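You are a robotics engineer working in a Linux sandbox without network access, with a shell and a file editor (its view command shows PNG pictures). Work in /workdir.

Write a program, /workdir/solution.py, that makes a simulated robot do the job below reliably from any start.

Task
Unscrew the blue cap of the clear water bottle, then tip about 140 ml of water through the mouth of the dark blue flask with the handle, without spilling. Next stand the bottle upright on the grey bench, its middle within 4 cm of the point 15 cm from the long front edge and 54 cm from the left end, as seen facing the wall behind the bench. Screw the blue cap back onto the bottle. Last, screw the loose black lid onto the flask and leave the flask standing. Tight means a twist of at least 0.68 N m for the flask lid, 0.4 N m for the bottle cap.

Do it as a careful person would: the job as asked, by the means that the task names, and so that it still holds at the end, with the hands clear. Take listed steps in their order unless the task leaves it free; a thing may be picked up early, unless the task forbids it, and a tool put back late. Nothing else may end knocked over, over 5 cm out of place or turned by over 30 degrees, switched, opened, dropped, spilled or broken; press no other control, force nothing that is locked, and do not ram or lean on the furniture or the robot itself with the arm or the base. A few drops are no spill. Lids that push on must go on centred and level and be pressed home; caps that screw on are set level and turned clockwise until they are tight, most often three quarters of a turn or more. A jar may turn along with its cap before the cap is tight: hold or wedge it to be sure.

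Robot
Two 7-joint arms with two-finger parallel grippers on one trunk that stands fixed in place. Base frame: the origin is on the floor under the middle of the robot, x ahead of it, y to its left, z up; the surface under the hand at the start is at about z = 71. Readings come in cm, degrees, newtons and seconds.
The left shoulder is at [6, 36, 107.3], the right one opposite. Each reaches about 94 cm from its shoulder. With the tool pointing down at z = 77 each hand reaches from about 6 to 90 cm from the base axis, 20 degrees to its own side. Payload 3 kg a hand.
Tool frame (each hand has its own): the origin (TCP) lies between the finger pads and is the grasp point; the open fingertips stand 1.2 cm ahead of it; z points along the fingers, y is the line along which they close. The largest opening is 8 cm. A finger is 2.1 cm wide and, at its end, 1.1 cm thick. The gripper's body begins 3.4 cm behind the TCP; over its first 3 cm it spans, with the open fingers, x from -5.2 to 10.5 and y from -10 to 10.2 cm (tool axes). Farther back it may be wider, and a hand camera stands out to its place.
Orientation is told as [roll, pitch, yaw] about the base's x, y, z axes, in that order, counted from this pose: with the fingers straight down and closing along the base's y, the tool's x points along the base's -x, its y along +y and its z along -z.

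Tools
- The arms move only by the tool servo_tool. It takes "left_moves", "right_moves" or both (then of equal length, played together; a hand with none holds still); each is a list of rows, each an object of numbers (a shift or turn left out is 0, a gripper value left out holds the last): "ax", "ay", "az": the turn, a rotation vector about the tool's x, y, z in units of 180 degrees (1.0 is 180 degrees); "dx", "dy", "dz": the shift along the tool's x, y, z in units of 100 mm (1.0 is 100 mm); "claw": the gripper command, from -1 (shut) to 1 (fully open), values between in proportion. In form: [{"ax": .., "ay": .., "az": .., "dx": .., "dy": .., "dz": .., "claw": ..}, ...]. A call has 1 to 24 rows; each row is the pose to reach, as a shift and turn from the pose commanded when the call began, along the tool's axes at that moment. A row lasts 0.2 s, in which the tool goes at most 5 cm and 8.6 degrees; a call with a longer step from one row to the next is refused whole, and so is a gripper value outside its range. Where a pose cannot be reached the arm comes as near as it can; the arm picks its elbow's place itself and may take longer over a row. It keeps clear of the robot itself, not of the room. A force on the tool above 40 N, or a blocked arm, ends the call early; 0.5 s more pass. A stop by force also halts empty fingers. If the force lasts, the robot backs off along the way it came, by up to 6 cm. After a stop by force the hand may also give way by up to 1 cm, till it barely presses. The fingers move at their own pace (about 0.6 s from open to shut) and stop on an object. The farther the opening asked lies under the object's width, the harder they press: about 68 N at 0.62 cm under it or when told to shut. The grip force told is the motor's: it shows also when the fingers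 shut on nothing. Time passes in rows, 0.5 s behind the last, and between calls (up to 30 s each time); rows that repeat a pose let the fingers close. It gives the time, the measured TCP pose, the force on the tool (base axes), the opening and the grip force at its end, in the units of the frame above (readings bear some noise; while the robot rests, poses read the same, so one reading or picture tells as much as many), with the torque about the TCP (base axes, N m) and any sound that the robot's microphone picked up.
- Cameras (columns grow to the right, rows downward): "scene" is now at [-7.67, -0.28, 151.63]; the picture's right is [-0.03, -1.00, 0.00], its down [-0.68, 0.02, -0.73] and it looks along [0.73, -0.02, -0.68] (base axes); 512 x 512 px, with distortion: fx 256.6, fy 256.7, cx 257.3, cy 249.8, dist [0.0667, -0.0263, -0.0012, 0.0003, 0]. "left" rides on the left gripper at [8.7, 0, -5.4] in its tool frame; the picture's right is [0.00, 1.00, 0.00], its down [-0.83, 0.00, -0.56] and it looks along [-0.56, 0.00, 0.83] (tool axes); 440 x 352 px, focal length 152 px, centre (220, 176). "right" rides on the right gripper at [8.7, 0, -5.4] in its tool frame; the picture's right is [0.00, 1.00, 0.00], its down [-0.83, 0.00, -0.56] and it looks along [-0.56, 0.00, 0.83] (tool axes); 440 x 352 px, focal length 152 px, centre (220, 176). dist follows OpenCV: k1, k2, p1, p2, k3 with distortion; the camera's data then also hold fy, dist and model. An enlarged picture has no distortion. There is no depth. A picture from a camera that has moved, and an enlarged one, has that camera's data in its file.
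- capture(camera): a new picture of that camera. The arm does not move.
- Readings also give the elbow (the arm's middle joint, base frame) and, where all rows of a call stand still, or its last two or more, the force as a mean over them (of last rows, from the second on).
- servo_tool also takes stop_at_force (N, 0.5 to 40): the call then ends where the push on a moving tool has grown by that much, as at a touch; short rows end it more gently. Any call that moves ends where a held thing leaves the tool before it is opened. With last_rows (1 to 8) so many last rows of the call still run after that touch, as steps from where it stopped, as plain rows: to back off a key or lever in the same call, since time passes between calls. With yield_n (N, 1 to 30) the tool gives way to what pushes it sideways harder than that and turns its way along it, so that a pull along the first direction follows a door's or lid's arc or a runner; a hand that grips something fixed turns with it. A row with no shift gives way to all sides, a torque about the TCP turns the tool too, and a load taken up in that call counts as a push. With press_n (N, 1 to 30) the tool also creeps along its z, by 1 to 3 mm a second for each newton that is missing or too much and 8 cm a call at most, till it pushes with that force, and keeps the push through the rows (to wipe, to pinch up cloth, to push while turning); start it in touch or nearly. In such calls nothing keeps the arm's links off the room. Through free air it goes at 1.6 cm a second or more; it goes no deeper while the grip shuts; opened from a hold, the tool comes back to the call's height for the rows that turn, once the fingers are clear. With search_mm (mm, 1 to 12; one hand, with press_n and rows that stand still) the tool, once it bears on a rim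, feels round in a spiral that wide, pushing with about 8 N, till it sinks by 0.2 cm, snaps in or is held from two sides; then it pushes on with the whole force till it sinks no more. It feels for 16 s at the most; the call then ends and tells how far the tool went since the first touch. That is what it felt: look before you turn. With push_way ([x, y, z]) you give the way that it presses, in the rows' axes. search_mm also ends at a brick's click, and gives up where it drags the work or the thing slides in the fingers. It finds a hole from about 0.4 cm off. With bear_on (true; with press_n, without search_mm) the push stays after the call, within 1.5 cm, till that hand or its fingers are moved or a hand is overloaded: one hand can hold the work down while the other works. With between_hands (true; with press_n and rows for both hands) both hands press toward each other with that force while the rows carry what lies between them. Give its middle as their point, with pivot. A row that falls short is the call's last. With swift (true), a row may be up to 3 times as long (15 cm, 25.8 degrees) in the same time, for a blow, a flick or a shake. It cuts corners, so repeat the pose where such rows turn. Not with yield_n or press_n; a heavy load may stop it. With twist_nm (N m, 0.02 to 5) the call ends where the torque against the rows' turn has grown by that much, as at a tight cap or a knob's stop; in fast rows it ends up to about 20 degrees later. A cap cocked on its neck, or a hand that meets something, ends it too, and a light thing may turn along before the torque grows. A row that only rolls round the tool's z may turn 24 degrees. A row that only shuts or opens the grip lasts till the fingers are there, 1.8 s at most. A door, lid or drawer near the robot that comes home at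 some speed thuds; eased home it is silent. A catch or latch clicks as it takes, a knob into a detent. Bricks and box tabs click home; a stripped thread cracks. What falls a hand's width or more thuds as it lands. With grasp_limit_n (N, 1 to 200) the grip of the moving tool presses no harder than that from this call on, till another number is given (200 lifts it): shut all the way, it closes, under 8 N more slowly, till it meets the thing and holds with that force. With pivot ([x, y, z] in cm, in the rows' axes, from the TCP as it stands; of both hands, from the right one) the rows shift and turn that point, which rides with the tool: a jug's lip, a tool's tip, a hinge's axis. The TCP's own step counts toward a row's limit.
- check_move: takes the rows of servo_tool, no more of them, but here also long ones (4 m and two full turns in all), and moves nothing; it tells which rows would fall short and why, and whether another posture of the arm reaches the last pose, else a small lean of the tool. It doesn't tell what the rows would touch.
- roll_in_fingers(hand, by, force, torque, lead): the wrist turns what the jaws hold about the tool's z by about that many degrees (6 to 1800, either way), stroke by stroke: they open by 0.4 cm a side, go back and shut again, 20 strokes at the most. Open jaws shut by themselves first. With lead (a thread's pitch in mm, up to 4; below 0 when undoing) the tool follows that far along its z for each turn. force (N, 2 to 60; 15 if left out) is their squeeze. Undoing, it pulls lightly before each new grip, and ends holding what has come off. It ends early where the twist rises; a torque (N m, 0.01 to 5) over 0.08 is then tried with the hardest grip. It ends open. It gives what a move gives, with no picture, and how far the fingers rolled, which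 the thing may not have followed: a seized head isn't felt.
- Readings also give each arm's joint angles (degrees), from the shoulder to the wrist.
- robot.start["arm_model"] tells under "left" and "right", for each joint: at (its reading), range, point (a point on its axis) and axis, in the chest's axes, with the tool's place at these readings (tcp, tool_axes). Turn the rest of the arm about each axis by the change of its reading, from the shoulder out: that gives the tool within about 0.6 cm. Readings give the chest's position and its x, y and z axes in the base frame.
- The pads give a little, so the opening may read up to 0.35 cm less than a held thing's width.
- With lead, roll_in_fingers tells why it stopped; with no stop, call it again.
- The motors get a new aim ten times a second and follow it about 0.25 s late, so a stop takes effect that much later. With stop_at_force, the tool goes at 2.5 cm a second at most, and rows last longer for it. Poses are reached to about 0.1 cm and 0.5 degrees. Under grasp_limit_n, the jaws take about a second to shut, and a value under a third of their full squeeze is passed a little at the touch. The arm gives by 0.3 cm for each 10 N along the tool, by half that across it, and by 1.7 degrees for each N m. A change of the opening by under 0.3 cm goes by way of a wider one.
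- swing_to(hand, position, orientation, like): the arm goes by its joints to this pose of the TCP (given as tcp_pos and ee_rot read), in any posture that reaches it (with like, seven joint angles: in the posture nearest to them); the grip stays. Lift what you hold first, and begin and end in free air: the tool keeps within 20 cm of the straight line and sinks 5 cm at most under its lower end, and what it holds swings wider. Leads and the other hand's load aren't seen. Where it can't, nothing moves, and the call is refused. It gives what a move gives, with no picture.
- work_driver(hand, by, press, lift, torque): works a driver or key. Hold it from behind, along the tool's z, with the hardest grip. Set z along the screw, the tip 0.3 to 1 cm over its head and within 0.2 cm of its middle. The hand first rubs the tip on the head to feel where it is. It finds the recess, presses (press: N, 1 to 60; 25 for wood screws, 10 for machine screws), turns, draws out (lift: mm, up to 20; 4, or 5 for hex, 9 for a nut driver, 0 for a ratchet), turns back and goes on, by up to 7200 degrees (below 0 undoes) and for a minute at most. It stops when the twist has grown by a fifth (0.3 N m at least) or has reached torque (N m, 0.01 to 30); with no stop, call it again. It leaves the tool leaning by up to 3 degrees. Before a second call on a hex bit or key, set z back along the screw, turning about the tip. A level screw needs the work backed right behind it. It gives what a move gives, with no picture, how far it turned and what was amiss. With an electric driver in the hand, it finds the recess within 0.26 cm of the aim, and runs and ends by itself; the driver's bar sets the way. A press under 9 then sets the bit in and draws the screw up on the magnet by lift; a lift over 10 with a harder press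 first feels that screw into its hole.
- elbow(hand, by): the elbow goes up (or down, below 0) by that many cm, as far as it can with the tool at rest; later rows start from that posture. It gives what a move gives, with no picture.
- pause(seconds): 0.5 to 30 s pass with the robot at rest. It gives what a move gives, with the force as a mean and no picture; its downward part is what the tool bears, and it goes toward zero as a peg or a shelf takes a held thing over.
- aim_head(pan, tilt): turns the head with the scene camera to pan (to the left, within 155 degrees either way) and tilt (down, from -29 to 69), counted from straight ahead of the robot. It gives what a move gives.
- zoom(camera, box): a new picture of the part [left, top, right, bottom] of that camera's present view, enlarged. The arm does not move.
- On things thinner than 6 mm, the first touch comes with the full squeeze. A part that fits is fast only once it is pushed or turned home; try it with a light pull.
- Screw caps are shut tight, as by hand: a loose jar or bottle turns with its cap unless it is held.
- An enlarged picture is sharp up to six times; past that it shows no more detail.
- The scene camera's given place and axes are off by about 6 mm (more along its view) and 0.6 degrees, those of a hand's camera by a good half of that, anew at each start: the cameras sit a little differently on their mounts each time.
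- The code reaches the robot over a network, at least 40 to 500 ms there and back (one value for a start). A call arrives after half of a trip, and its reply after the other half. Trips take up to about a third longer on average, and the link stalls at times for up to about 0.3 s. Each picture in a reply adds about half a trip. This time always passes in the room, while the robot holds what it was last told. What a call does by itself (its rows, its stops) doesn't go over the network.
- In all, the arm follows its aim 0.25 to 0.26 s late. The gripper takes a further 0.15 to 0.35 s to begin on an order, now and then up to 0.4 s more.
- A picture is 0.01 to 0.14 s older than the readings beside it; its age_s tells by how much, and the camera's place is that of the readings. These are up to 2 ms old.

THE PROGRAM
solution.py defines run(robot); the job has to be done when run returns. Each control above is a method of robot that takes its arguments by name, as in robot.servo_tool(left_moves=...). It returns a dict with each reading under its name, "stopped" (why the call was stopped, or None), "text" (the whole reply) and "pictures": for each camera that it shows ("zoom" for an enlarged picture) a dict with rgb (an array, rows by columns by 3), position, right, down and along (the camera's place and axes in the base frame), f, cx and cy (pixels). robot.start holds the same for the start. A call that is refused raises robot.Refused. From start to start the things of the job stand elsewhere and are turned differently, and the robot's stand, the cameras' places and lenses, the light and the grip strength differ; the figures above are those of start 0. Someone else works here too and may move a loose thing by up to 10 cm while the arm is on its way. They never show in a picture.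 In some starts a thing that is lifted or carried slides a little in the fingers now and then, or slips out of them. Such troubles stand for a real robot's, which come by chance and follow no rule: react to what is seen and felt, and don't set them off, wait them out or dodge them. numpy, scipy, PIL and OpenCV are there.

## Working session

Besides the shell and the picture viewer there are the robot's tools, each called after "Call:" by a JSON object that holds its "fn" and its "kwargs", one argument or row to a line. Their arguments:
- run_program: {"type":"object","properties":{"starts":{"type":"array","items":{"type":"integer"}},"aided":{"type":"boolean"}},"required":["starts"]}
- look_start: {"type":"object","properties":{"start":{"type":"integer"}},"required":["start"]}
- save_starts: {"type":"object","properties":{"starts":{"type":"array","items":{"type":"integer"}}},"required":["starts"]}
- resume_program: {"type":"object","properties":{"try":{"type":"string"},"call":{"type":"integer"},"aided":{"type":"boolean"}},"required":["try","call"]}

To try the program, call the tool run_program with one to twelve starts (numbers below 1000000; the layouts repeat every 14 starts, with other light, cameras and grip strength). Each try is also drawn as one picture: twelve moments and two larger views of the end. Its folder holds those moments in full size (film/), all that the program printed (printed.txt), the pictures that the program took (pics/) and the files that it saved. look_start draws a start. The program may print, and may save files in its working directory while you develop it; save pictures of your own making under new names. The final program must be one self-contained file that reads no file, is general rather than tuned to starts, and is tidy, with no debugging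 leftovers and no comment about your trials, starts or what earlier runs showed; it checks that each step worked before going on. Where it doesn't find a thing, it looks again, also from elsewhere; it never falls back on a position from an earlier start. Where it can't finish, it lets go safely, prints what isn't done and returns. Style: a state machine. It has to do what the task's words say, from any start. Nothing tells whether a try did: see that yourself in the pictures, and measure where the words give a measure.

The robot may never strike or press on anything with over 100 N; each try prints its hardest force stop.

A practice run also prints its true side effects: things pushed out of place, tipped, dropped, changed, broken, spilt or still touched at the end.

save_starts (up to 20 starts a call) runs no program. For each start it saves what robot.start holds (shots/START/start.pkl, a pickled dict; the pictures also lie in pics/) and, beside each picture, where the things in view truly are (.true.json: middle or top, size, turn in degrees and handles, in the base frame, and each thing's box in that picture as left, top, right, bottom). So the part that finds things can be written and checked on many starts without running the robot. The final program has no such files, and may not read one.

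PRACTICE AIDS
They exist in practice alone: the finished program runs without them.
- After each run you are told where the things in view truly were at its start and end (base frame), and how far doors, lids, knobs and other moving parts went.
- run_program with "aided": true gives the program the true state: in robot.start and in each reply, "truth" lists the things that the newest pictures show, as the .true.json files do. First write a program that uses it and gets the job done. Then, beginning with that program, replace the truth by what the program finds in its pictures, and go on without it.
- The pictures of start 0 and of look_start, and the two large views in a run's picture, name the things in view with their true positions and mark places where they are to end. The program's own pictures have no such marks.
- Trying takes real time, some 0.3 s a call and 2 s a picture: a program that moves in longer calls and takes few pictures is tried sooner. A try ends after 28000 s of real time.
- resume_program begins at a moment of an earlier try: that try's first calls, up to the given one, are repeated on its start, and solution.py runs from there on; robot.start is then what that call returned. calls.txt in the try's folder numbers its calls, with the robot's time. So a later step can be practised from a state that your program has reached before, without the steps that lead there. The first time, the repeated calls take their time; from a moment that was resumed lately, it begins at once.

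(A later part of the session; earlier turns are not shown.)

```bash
        """Looks whether the open bottle has slid in the fingers; tells whether its ring was seen."""
        ring, R = self.ring(), self.left.pose()[1]
        view = self.rig.look('right', ring, reach + 1.8)
        guesses = [ring] + search(view, RING, ring, reach, R.T[[0, 2]], R[:, 0])
        found = best_fit(view, RING, guesses, axis=R[:, 0], pinch=R[:, 1])
        if found:
            self.note_ring(found.place)
        return found is not None

    def bottle_slid(self):
        """How far the bottle is from where the fingers took it."""
        return np.linalg.norm(self.ring_in_left - [STANDING[RING] - BENCH - BOTTLE_GRIP_HEIGHT, 0.0, 0.3])

    # ------------------------------------------------------------ states: getting ready

    def survey(self):
        """Finds the things, and from the bench's corner the bottle's place."""
        self.go_to_lookout(LOOKOUTS[0])
        self.rig.aim_head(2, 45)
        for shape in (CAPPED, RIM, LID):
            self.locate(shape)
        inside = at_height(self.bottle(), BENCH)
        for lookout in LOOKOUTS:
            self.go_to_lookout(lookout)
            found = bench_corner(self.rig.look('left', inside + [0, 36, 0], 30), inside)
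            if found:
                corner, yaw = found
                self.goal = corner + GOAL_FROM_FRONT * heading(yaw) - GOAL_FROM_LEFT * heading(yaw + 90)
                self.work_spot = self.goal - 8.5 * heading(yaw) - 21.0 * heading(yaw + 90)
                self.go_to_lookout(LOOKOUTS[0])
                return self.calibrate
        raise Stuck("the bench's corner is not to be seen")

    def calibrate(self):
        """Learns how the right camera sits on its mount, from four views of the flask's rim."""
        self.rig.mounts['right'] = np.zeros(6)
        away, views, places = bearing(self.places[RIM] - SHOULDER), [], []
        for turn, lean, height, short in ((0, 0, 22, 8), (0, 20, 12, 6), (90, 0, 12, 3), (180, 0, 12, 3)):
            R, mouth = from_above(away + turn, lean), at_height(self.places[RIM], STANDING[RIM])
            self.right.travel(drawn_in(mouth + height * UP - short * heading(away), R), R, RIGHT_OVERHEAD)
            if not views:
                self.measure(RIM)
            views.append(self.see(RIM, 2.5))
            places.append(self.places[RIM])
            if views[-1] is None:
                raise Setback("the flask's rim was not seen well")
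        mount, mouth, misfit = mount_error(views, places)
        if misfit > 4:
            raise Setback('the views of the flask disagree')
        self.rig.mounts['right'], self.places[RIM] = mount, mouth
        return self.move_flask

    def flask_grips(self, spot):
        """The ways to bring the flask to a spot, its handle away from the left hand: (merit, axes, turn)."""
        mouth, shares = self.places[RIM], np.linspace(0, 1, 7)
        away = bearing(mouth - SHOULDER)
        for lean, turn, aside in product((0, 15, 25, 35), range(-90, 181, 10), range(-30, 31, 10)):
            R, by = from_above(away + turn, lean), wrap(FLASK_YAW + aside - self.handle)
            off_handle = abs(wrap(2 * (away + turn + 90 - self.handle))) / 2
            end = turn + by + wrap(away - bearing(spot - SHOULDER))
            low, high = (-80, 80) if lean else (-90, 180)
            if off_handle < 35 or not (low <= turn <= high and low <= end <= high):
                continue
            poses = [(mouth + (spot - mouth) * s - 0.9 * UP, rot(UP, by * s) @ R) for s in shares]
            if all(in_reach(*pose) for pose in poses):
                gap = min(clearance(*pose, self.posts()) for pose in poses)
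                if gap > 1:
                    effort = 0.5 * lean + 0.05 * abs(by) + 0.01 * abs(turn)
                    yield 10 * min(gap, 3) + 0.1 * min(off_handle, 60) - effort, R, by

    def flask_plan(self):
        """A free spot for the flask and the best way there: (spot, axes, turn), or None."""
        mouth = self.places[RIM]
        for shift in sorted(product((0, 3, 6, 9), (0, 3, -3, -6, -9), (0,)), key=np.linalg.norm):
            spot = at_height(self.work_spot + shift, mouth[2])
            path = np.linspace(mouth, spot, 7)[1:]
            if (apart(spot, self.places[LID]) > 14 and apart(spot, self.goal) > 19
                    and all(apart(p, self.places[LID]) > 7.5 and apart(p, self.bottle()) > 11.5 for p in path)):
                best = max(self.flask_grips(spot), key=lambda grip: grip[0], default=None)
                if best:
                    return spot, *best[1:]
        return None

    def move_flask(self):
        """Brings the flask, just clear of the bench, to where both hands can work on it."""
        self.free_right()
        self.free_left()
        self.find_handle(bearing(self.places[RIM] - SHOULDER) + 90)
        self.see(CAPPED, 13, 'scene')
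        self.see(LID, 13, 'scene')
        then = self.hold_flask if RECAP in self.done else self.take_bottle
        plan = self.flask_plan()
        if plan is None or (apart(plan[0], self.places[RIM]) < 2 and abs(wrap(self.handle - FLASK_YAW)) < 40):
            return then
        spot, R, by = plan
        self.reach_down(RIM, R, -0.9, (10.0, 3.5), 40.0)
        if not self.right.holds(*BODY_WIDTH):
            raise Setback('the right hand missed the flask')
        self.note_held(self.places[RIM])
        self.right.shift(0.8 * UP, step=1.0)
        R = rot(UP, by) @ R
        try:
            self.right.move(spot - R @ self.in_right[0] + 0.8 * UP, R, step=2.0)
            self.right.shift(-1.5 * UP, step=0.3, stop_at_force=4)
        finally:
            self.places[RIM] = at_height(self.held()[0], STANDING[RIM])
        self.handle = wrap(self.handle + by)
        self.free_right()
        if apart(self.measure(RIM), spot) > 2:
            raise Setback('the flask did not get to its spot')
        return then

    # ------------------------------------------------------------ states: the bottle

    def bottle_spot(self):
        """The goal, a little nearer to the right arm where that is stretched there."""
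        nearer = np.clip(apart(self.goal, SHOULDER) - 77.0, 0.0, 1.5)
        return self.goal - nearer * heading(bearing(self.goal - SHOULDER))

    def with_bottle(self):
        """Notes how the left hand has gripped the standing bottle; returns what is to be done with it."""
        self.note_ring(at_height(self.measure(self.top), STANDING[RING]))
        if self.poured is None:
            return self.lift_bottle if self.top is RING else self.unscrew_cap
        if apart(self.bottle(), self.goal) > 3:
            return self.stand_bottle
        self.done.add(STAND)
        if self.top is RING:
            return self.set_cap
        return self.inspect if CLOSE in self.done else self.hold_flask

    def take_bottle(self):
        self.free_left()
        self.watch(self.top, BOTTLE_YAW + 180, 11, 8)
        self.reach_in(self.top, from_side(BOTTLE_YAW), BOTTLE_GRIP_HEIGHT, self.squeeze)
        return self.with_bottle()

    def unscrew_cap(self):
        self.free_right()
        top = self.bottle()
        self.lean = least_lean([top, at_height(self.bottle_spot(), top[2])])
        if self.lean is None:
            return self.stand_bottle
        self.take_off(BOTTLE_CAP)
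        self.top, self.places[RING] = RING, at_height(self.bottle(), STANDING[RING])
        self.done.add(OPEN)
        return self.lift_bottle if self.poured is None else self.set_cap

    def lift_bottle(self):
        """Lifts the open bottle a little and weighs it."""
        if not self.left.holds(*BODY_WIDTH):
            return self.take_bottle
        self.left.shift((STANDING[RING] + BOTTLE_LIFT - self.ring()[2]) * UP, step=2.0)
        weight = self.weigh(20)
        if not self.check_ring() or self.bottle_slid() > 1.6 or weight < POUR_ML * NEWTONS_PER_ML / 4:
            print('The bottle does not hang as it was gripped.')
            return self.stand_bottle
        if self.last_tilt is None:
            self.full_weight = weight
        return self.pour

    def pour_pose(self, tilt):
        """The left hand's pose that tilts the bottle so, with its lip on the way to the flask's mouth."""
        R = from_side(POUR_YAW, tilt)
        lip = (self.places[RIM] - np.interp(tilt, LIP_TILT, LIP_BACK) * heading(POUR_YAW - 90)
               + np.interp(tilt, LIP_TILT, LIP_HEIGHT) * UP)
        return lip - R @ (self.ring_in_left + [RING_TO_MOUTH, NECK_RADIUS, 0.0]), R

    def tilt_now(self):
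        axis = self.left.pose()[1][:, 0]
        return float(np.degrees(np.arccos(np.clip(axis[2], -1, 1))))

    def tilt_to(self, tilt, pace=5.0, hold=0):
        """Tilts the bottle by pace degrees a row, and stands still for hold rows."""
        start = self.tilt_now()
        p0, shares = self.left.pose()[0], eased(abs(tilt - start) / pace)
        off_path = p0 - self.pour_pose(start)[0]
        poses = [self.pour_pose(start + (tilt - start) * s) for s in shares]
        poses = [(p + (1 - s) * off_path, R) for (p, R), s in zip(poses, shares)]
        self.left.play(poses + poses[-1:] * hold)

    def right_bottle(self):
        """Turns the tipped bottle upright, with a look on the way whether it has slid."""
        if self.tilt_now() > 60:
            self.tilt_to(55.0)
            self.check_ring()
        if self.tilt_now() > 5:
            self.tilt_to(0.0)

    def weigh(self, seconds):
        self.rig.call('pause', seconds=seconds)
        return self.left.weight()

    def gone(self, seconds):
        """How many ml have left the bottle."""
        return (self.full_weight - self.weigh(seconds)) / NEWTONS_PER_ML

    def pour(self):
        """Tips the bottle over the flask, a little at a time, till it has lost the weight asked for."""
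        self.right_bottle()
        if not self.left.holds(*BODY_WIDTH):
            return self.take_bottle
        if self.bottle_slid() > 2.5:
            return self.stand_bottle
        R = from_above(POUR_YAW + 90)
        self.right.travel(drawn_in(self.places[RIM] + 16 * UP + 4 * heading(POUR_YAW + 90), R), R, RIGHT_OVERHEAD + 3)
        self.measure(RIM)
        self.left.move(*self.pour_pose(0.0), step=2.0)
        for tilt in (55.0, 70.0):
            mouth = self.places[RIM]
            self.tilt_to(tilt)
            if not self.check_ring() or self.bottle_slid() > 2.5:
                raise Setback('the bottle has slid in the fingers')
            if not self.see(RIM, 2.5, share=0.55) or apart(self.places[RIM], mouth) > 1:
                raise Setback('the flask has been moved')
        poured = 0.0 if self.last_tilt is None else self.gone(8)
        for _ in range(3):
            if poured < POUR_ML - 12:
                self.let_run(poured)
                poured = self.gone(8)
        self.poured = poured
        print(f'Poured about {poured:.0f} ml.')
        if abs(poured - POUR_ML) < 25:
            self.done.add(POUR)
        return self.stand_bottle

    def let_run(self, poured):
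        """Tilts on in ever smaller steps while the water runs, and back when enough has gone."""
        onset = 87.0 - (self.full_weight - 2.6) / NEWTONS_PER_ML / ML_PER_DEGREE
        tilt = float(np.clip(onset, 72.0, 88.0)) if self.last_tilt is None else self.last_tilt
        self.tilt_to(tilt - 4, pace=3.0)
        while poured < POUR_ML - 7 and tilt < LIP_TILT[-1]:
            self.check_ring(2.0)
            tilt += float(np.clip(0.6 * (POUR_ML - poured) / ML_PER_DEGREE, 0.25, 2.0))
            self.last_tilt = tilt
            self.tilt_to(tilt, pace=1.5, hold=12)
            poured = self.gone(3 if poured < POUR_ML / 3 else 7)
        self.tilt_to(min(onset, tilt) - 9, pace=3.0)

    def stand_bottle(self):
        """Sets the bottle down at its place, lets it settle and takes hold of it again."""
        self.right_bottle()
        if not self.left.holds(*BODY_WIDTH):
            return self.take_bottle
        R, spot = from_side(BOTTLE_YAW), at_height(self.bottle_spot(), STANDING[RING])
        self.right.rise(RIGHT_OVERHEAD + BOTTLE_LIFT)
        self.left.rise(self.left.pose()[0][2] + spot[2] + BOTTLE_LIFT - self.ring()[2])
        self.left.move(spot + BOTTLE_LIFT * UP - R @ self.ring_in_left, R, step=2.0)
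        if not (self.left.shift(-1.5 * UP, step=1.0, stop_at_force=4)
                or self.left.shift(-4.5 * UP, step=0.3, stop_at_force=4)):
            raise Setback('the bottle did not meet the bench')
        self.left.open()
        self.places[self.top] = at_height(spot, STANDING[self.top])
        place = self.watch(self.top, bearing(spot - SHOULDER), 10)
        if apart(place, spot) > 2:
            return self.take_bottle
        self.left.move(at_height(place - 0.3 * R[:, 2], BENCH + BOTTLE_GRIP_HEIGHT), R, stop_at_force=8)
        self.left.shut(self.squeeze)
        return self.with_bottle()

    # ------------------------------------------------------------ turning the cap and the lid

    def yaw_in(self, low, high):
        return wrap(yaw_of(self.right.pose()[1]), (low + high) / 2)

    def downward(self):
        """The way down, in the right tool's axes."""
        return [float(v) for v in -self.right.pose()[1][2]]

    def grip_anew(self, closure, place, yaw):
        """Lets go of the cap or lid, turns the hand to yaw and grips again."""
        if self.right.read('finger_gap') < closure.opening - 0.3:
            self.right.open(closure.opening)
        now = wrap(yaw_of(self.right.pose()[1]), bearing(place - SHOULDER) + 45)
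        self.right.turn(place, yaw - now, pace=20)
        self.right.move(place + closure.grip * UP, from_above(yaw, self.lean), step=1.0)
        self.right.shut()
        if not self.right.holds(*closure.width):
            raise Setback(f'the right hand missed the {NAMES[closure.alone]}')

    def take_off(self, closure):
        """Turns the cap or lid counter-clockwise till it lifts off."""
        low, high = stroke(self.places[closure.placed], self.lean)
        self.right.open(min(closure.opening + 0.9, 8.0))
        self.reach_down(closure.placed, from_above(low, self.lean), closure.grip, (7.0, 2.7), 200.0)
        if not self.right.holds(*closure.width):
            raise Setback(f'the right hand missed the {NAMES[closure.alone]}')
        place, turned = self.places[closure.placed], 0.0
        for needed in (330.0, 480.0, 720.0):
            while turned < needed:
                if self.yaw_in(low, high) > high - 10:
                    self.grip_anew(closure, place + PITCH * min(turned / 360, 1) * UP, low)
                by = min(high - self.yaw_in(low, high), needed - turned)
                self.right.turn(place, by, rise=PITCH * by / 360, pace=12)
                turned += by
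            self.note_held(place + PITCH * UP)
            p, R = self.right.pose()
            if not self.right.shift(2.2 * UP, step=0.4, stop_at_force=6):
                self.right.move(drawn_in(p + 7.2 * UP, R))
                return
            self.right.move(p, R)
            self.hold_harder(closure)
        raise Setback(f'the {NAMES[closure.alone]} did not come off')

    def hold_harder(self, closure):
        """Squeezes the bottle a little more, in case it turns along with its cap."""
        if closure is BOTTLE_CAP:
            self.squeeze = min(self.squeeze + 8, 50.0)
            self.left.shut(self.squeeze)

    def set_on(self, closure, look_from):
        """Sets the held cap or lid on its seat and lets go, so that it settles level."""
        low, high = stroke(self.places[closure.seat] + 2 * UP, self.lean)
        R = from_above(max(high - 90, low), self.lean)
        self.right.travel(drawn_in(self.places[closure.seat] + look_from * UP, R), R, RIGHT_OVERHEAD)
        seat = self.measure(closure.seat)
        for gap in (2.4, 1.2):
            if not self.right.holds(*closure.width):
                raise Setback(f'the {NAMES[closure.alone]} has left the hand')
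            self.check_held(closure)
            R = Rotation.from_rotvec(np.cross(R @ self.in_right[1], UP)).as_matrix() @ R
            self.right.move(seat + (closure.set_on + gap) * UP - R @ self.in_right[0], R, step=2.0)
        self.right.move(seat + (closure.set_on - 0.8) * UP - R @ self.in_right[0], R, step=0.25, stop_at_force=4)
        if self.held()[0][2] > seat[2] + closure.set_on + 0.35:
            self.right.play([self.right.pose()] * 3, press_n=6, search_mm=4, push_way=self.downward())
        if self.held()[0][2] > seat[2] + closure.set_on + 0.45:
            raise Setback(f'the {NAMES[closure.alone]} does not sit on its thread')
        self.in_right = None
        self.right.open(closure.opening)
        self.places[closure.placed] = seat + closure.set_on * UP

    def screw_down(self, closure):
        """Turns the cap or lid clockwise till it is tight; tells whether it then sits as it should."""
        seat = self.places[closure.seat]
        self.lean = least_lean([seat + 2 * UP]) or 0
        low, high = stroke(seat + 2 * UP, self.lean)
        self.grip_anew(closure, seat + closure.set_on * UP, high)
        turned, twist, nudges = 0.0, 0.0, 0
        while twist < closure.twist and turned < 900 and nudges < 24:
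            if self.yaw_in(low, high) < low + 3:
                sunk = min(PITCH * turned / 360, closure.set_on - closure.tight)
                self.grip_anew(closure, seat + (closure.set_on - sunk) * UP, min(low + 180, high))
            start = self.yaw_in(low, high)
            if twist < 0.13:
                snug = self.right.turn(seat, low - start, pace=10, press_n=6, push_way=self.downward(), twist_nm=0.2)
                twist = 0.25 if snug else 0.0
            else:
                self.right.turn(seat, -float(np.clip(9 * (closure.twist - twist), 1.5, 3.5)))
                twist, nudges = self.right.read('ft_torque')[2], nudges + 1
                if nudges in (10, 17):
                    self.hold_harder(closure)
            turned += start - self.yaw_in(low, high)
        self.right.open(closure.opening)
        p, R = self.right.pose()
        self.right.move(drawn_in(p + 7 * UP, R))
        tight_place = self.places[closure.placed] = seat + closure.tight * UP
        return bool(twist > 0.85 * closure.twist and turned > 150 and self.see(closure.placed, 2.5)
                    and np.linalg.norm(self.places[closure.placed] - tight_place) < 0.6)

    # ------------------------------------------------------------ states: closing the bottle and the flask

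    def set_cap(self):
        if not self.right.holds(*BOTTLE_CAP.width):
            return self.fetch_cap
        self.set_on(BOTTLE_CAP, 9.0)
        self.top = CAPPED
        return self.screw_cap

    def fetch_cap(self):
        """Finds the cap on the bench, after it has left the hand, and picks it up."""
        raise Stuck('the cap is lost')

    def screw_cap(self):
        if not self.screw_down(BOTTLE_CAP):
            print('The cap does not sit tight.')
            return self.unscrew_cap
        self.done.add(RECAP)
        self.free_right()
        return self.hold_flask

    def hold_flask(self):
        """Takes the flask with the camera below, which leaves the room above it to the right hand."""
        self.free_left()
        self.find_handle(FLASK_YAW + 180)
        mouth = self.places[RIM]

        def room(yaw):
            R = from_side(yaw, 180)
            path = [at_height(mouth - back * R[:, 2], BENCH + FLASK_GRIP_HEIGHT) for back in (0, 4, 8, 11)]
            return min(clearance(p, R, self.posts()) for p in path)

        yaws = [y for y in np.arange(-85.0, -54.0, 5.0) if abs(wrap(y - self.handle)) < 55 and room(y) > 1]
        if not yaws or least_lean([mouth + 2 * UP]) is None:
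            return self.move_flask
        yaw = max(yaws, key=lambda y: min(room(y), 2.5) - 0.02 * abs(y - FLASK_YAW))
        self.watch(RIM, yaw + 180, 13, 8)
        if self.left.pose()[1][2, 0] > 0.5:
            self.left.move(R=from_side(yaw, 90))
        self.reach_in(RIM, from_side(yaw, 180), FLASK_GRIP_HEIGHT, 200.0)
        self.measure(RIM)
        return self.take_lid

    def take_lid(self):
        self.free_right()
        foot = self.watch(LID, bearing(self.places[LID] - SHOULDER), 28)
        grip, grips = foot + FLASK_LID.grip * UP, []
        for lean in (0, 15, 30):
            if in_reach(self.places[RIM] + 5 * UP, from_above(bearing(self.places[RIM] - SHOULDER), lean)):
                for yaw in np.arange(*stroke(grip, lean), 10.0):
                    gap = clearance(grip, from_above(yaw, lean), self.posts(flask=True))
                    if gap > 0.8:
                        grips.append((min(gap, 6) - 0.3 * lean, yaw, lean))
        if not grips:
            return self.move_flask
        _, yaw, self.lean = max(grips)
        self.reach_down(LID, from_above(yaw, self.lean), FLASK_LID.grip, (12.0, 4.5), 60.0)
        if not self.right.holds(*FLASK_LID.width):
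            raise Setback('the right hand missed the lid')
        self.note_held(self.places[LID])
        return self.set_lid

    def set_lid(self):
        if not self.right.holds(*FLASK_LID.width):
            self.free_right()
            self.locate(LID)
            return self.take_lid
        self.set_on(FLASK_LID, 16.0)
        return self.screw_lid

    def screw_lid(self):
        if not self.screw_down(FLASK_LID):
            print('The lid does not sit tight.')
            return self.unscrew_lid
        self.done.add(CLOSE)
        return self.inspect

    def unscrew_lid(self):
        self.free_right()
        self.take_off(FLASK_LID)
        return self.set_lid

    def inspect(self):
        """Takes the hands clear, and looks whether the flask and the bottle still stand as they should."""
        self.free_right()
        self.free_left()
        R = from_above(bearing(self.places[LID] - SHOULDER))
        self.right.travel(drawn_in(self.places[LID] + 16 * UP, R), R, RIGHT_OVERHEAD)
        if not (self.see(LID, 2.5) or self.see(LID, 13) or self.see(LID, 13, 'scene')):
            self.done.discard(CLOSE)
            raise Stuck('the closed flask is not seen standing')
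        if apart(self.watch(CAPPED, bearing(self.bottle() - SHOULDER), 12, 6), self.goal) > 3:
            self.done.discard(STAND)
            return self.take_bottle
        self.go_to_lookout(LOOKOUTS[0])
        return None

    # ------------------------------------------------------------ running

    def lay_aside(self):
        """Lays the cap or lid that the right hand carries on a free patch of the bench."""
        if self.in_right and self.right.holds(2.0, 7.5) and self.right.pose()[0][2] > STANDING[RIM]:
            spots = [self.work_spot + shift for shift in product((2, 10), (-24, -17, -10), (0,))]
            spot = max(spots, key=lambda s: min(apart(s, p) for p in (self.places[RIM], self.bottle())))
            self.right.travel(spot + 9 * UP, from_above(bearing(spot - SHOULDER), self.lean), RIGHT_OVERHEAD)
            self.right.shift(-9 * UP, step=0.5, stop_at_force=4)

    def lower_bottle(self):
        """Stands the bottle that the left hand carries on the bench."""
        if self.ring_in_left is not None and self.left.holds(*BODY_WIDTH):
            self.right_bottle()
            self.left.shift(-6 * UP, step=0.3, stop_at_force=4)
            self.places[self.top] = at_height(self.ring(), STANDING[self.top])

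    def run(self):
        setbacks = (Setback, self.rig.robot.Refused)
        state, visits = self.survey, Counter()
        try:
            while state:
                visits[state] += 1
                if visits[state] > 6:
                    raise Stuck(f'the step "{state.__name__}" keeps failing')
                try:
                    state = state()
                except setbacks as setback:
                    print(f'Trying "{state.__name__}" anew: {setback}.')
        except Stuck as reason:
            print(f'Giving up: {reason}.')
            for step in (self.lower_bottle, self.lay_aside, self.free_right, self.free_left):
                with suppress(*setbacks):
                    step()
        left = [step for step in STEPS if step not in self.done]
        print('Not done: ' + '; '.join(left) + '.' if left else 'All steps are done.')


def run(robot):
    Job(robot).run()
EOF
sed -i 's/^from collections import Counter, namedtuple/from collections import Counter, namedtuple\nfrom contextlib import suppress\nfrom itertools import product/' p0_head.py
python3 - <<'EOF'
s=open('mock1.py').read()
s=s.replace("    def aim_head(s,**k)","""    def balls(s,h):
        p,R,pts,ax=s.arm[h].fk(s.q[h]); B=G['HAND_BALLS'][:-2]
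        fl=p-10.7*R[:,2]; j7=p-21*R[:,2]
        segs=[(pts[1],pts[2],6.5),(pts[2],pts[3],6.5),(pts[3],pts[5],6),(pts[5],j7,5.5),(j7,fl,4.7)]
        C=np.concatenate([np.linspace(a,b,8) for a,b,r in segs]+[p+B[:,:3]@R.T]); r=np.r_[np.repeat([x[2] for x in segs],8),B[:,3]]
        return C,r
    def gap2(s):
        (a,ra),(b,rb)=s.balls('left'),s.balls('right'); d=np.linalg.norm(a[:,None]-b,axis=2)-ra[:,None]-rb
        i,j=np.unravel_index(d.argmin(),d.shape); return d.min(),min(i//8,5),min(j//8,5)
    def aim_head(s,**k)""")
s=s.replace("            D=R@Rp.T\n","            D=R@Rp.T\n            g=s.gap2()\n            if g[0]<s.gaps.get(s.state,(99,))[0]: s.gaps[s.state]=g\n")
s=s.replace("s.minm=99","s.gaps={}")
s=s.replace("print('  ',' '.join(seq),'end',int(M.t))","print('  ',' '.join(q.split('@')[0][:9] for q in seq) if len(seq)!=15 else '','end',int(M.t),' '.join('%s:%.0f(%d%d)'%(k,*g) for k,g in M.gaps.items() if g[0]<7))")
s=s.replace("unscrew_cap pour","unscrew_cap lift_bottle unscrew_lid pour")
s=s.replace("if 'stop_at_force' in k and (s.turn[n]>0 or d[2]<(2.15 if n=='cap' else .4))","if 'stop_at_force' in k and (s.turn[n]>1 or d[2]<(2.15 if n=='cap' else .4))")
s=s.replace("s.turn[n]=max(s.turn[n],0)-np.degrees(Rot.from_matrix(D).as_rotvec()[2])-1e-3","s.turn[n]=max(s.turn[n],0)-np.degrees(Rot.from_matrix(D).as_rotvec()[2])-(0.05 if D[0,1]<1e-3 and p[2]>zz else 0)")
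s=s.replace("            D=R@Rp.T\n","            D=R@Rp.T; zz=pp[2]\n")
s=s.replace("G['search']=lambda *a:[]","G['search']=lambda *a,**k:[]")
open('mock1.py','w').write(s)
EOF
cat > k4.py <<'EOF'
exec(open('mock1.py').read().split('def go(')[0])
def put(M,h,p,R):
    p0,R0,_,_=M.arm[h].fk(M.q[h]); w=Rot.from_matrix(R@R0.T).as_rotvec()
    for t in np.linspace(0,1,40): M.q[h],e,a=M.arm[h].ik(p0+(np.array(p)-p0)*t,Rot.from_rotvec(w*t).as_matrix()@R0,M.q[h],it=14,centre=.1)
fs,fa=G['from_side'],G['from_above']
M=Mock(5); put(M,'left',[66.12,20.67,81.02],fs(-70)); put(M,'right',[66.01,20.13,101.5],fa(-24,47)); print('planner limit',M.gap2())
put(M,'right',[66.01,20.13,94.2],fa(-2,48)); print('new',M.gap2())
M=Mock(5); put(M,'left',[75.4,19,81.02],fs(-70)); put(M,'right',[75.5,18.7,94.2],fa(-17,48)); print('worked',M.gap2())
M=Mock(8); put(M,'left',[54.1,25.2,81.02],fs(-70)); put(M,'right',[54.3,25.1,94.2],fa(-18,20)); print('worked',M.gap2())
M=Mock(4); put(M,'left',[39.95,13.86,107.16],fs(-65,90));put(M,'left',[39.95,13.86,107.16],fs(-65,180)); put(M,'right',[44.16,3.88,99.35],fa(9,0)); print('touch',M.gap2())
EOF
python3 k4.py; for i in 0 1 2 3 4 5 6 7 8 9 10 11 12 13; do python3 mock1.py $i > /tmp/m$i.txt 2>&1 & done; wait; for i in 0 1 2 3 4 5 6 7 8 9 10 11 12 13; do grep -v "^Poured\|All steps" /tmp/m$i.txt | cut -c1-250; done
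```

```text
planner limit (6.08392617523317, 2, 3)
new (1.9085750698037232, 5, 5)
worked (2.623646227515167, 5, 5)
worked (2.6167682704967725, 5, 5)
touch (0.48211193801976515, 5, 5)
== start 0 ()
   MOCK ('short', 'right', 'screw_cap') [62.  15.  94.1] 0.9 0.2 [  34.   68.   15.   28.   -0.   98. -134.]
    end 423 unscrew_cap:1(55) lift_bottle:6(55) pour:6(55) set_cap:1(55) screw_cap:1(55) set_lid:4(55) screw_lid:3(55)
== start 1 ()
    end 406 unscrew_cap:1(55) lift_bottle:6(55) pour:6(55) set_cap:4(55) screw_cap:1(55) set_lid:4(55) screw_lid:3(55)
== start 2 ()
    end 405 unscrew_cap:1(55) lift_bottle:6(55) pour:6(55) set_cap:4(55) screw_cap:1(55) set_lid:4(55) screw_lid:3(55)
== start 3 ()
    end 402 unscrew_cap:1(55) lift_bottle:6(55) pour:6(55) set_cap:4(55) screw_cap:1(55) set_lid:4(55) screw_lid:3(55)
== start 4 ()
   MOCK ('short', 'left', 'inspect') [ 39.1  13.5 103.9] 0.6 0.6 [  -1.  -28.   16.  173.  127.   75. -149.]
    end 407 unscrew_cap:1(55) lift_bottle:6(25) pour:6(55) set_cap:4(55) screw_cap:1(55) set_lid:4(55) screw_lid:3(55)
== start 5 ()
    end 439 unscrew_cap:1(55) pour:6(55) set_cap:2(55) screw_cap:1(55) set_lid:4(55) screw_lid:3(55)
== start 6 ()
    end 408 unscrew_cap:1(55) lift_bottle:6(55) pour:6(55) set_cap:4(55) screw_cap:1(55) set_lid:4(55) screw_lid:3(55)
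== start 7 ()
    end 451 unscrew_cap:1(55) lift_bottle:6(55) pour:6(55) set_cap:2(55) screw_cap:1(55) set_lid:4(55) screw_lid:3(55)
== start 8 ()
    end 433 unscrew_cap:1(55) lift_bottle:6(55) pour:6(55) set_cap:1(55) screw_cap:1(55) set_lid:4(55) screw_lid:3(55)
== start 9 ()
    end 406 unscrew_cap:1(55) lift_bottle:5(25) pour:6(25) set_cap:4(55) screw_cap:1(55) set_lid:4(55) screw_lid:3(55)
== start 10 ()
   MOCK ('short', 'right', 'screw_cap') [60.9 18.9 94.2] 1.0 0.3 [  34.   67.   18.   33.    0.   91. -118.]
    end 422 unscrew_cap:1(55) lift_bottle:6(55) pour:6(55) set_cap:1(55) screw_cap:1(55) set_lid:4(55) screw_lid:3(55)
== start 11 ()
    end 403 unscrew_cap:1(55) lift_bottle:6(55) pour:6(55) set_cap:4(55) screw_cap:1(55) set_lid:4(55) screw_lid:3(55)
== start 12 ()
    end 406 unscrew_cap:1(55) lift_bottle:6(55) pour:6(55) set_cap:4(55) screw_cap:1(55) set_lid:4(55) screw_lid:3(55)
== start 13 ()
    end 406 unscrew_cap:1(55) lift_bottle:6(55) pour:6(55) set_cap:4(55) screw_cap:1(55) set_lid:4(55) screw_lid:3(55)
```

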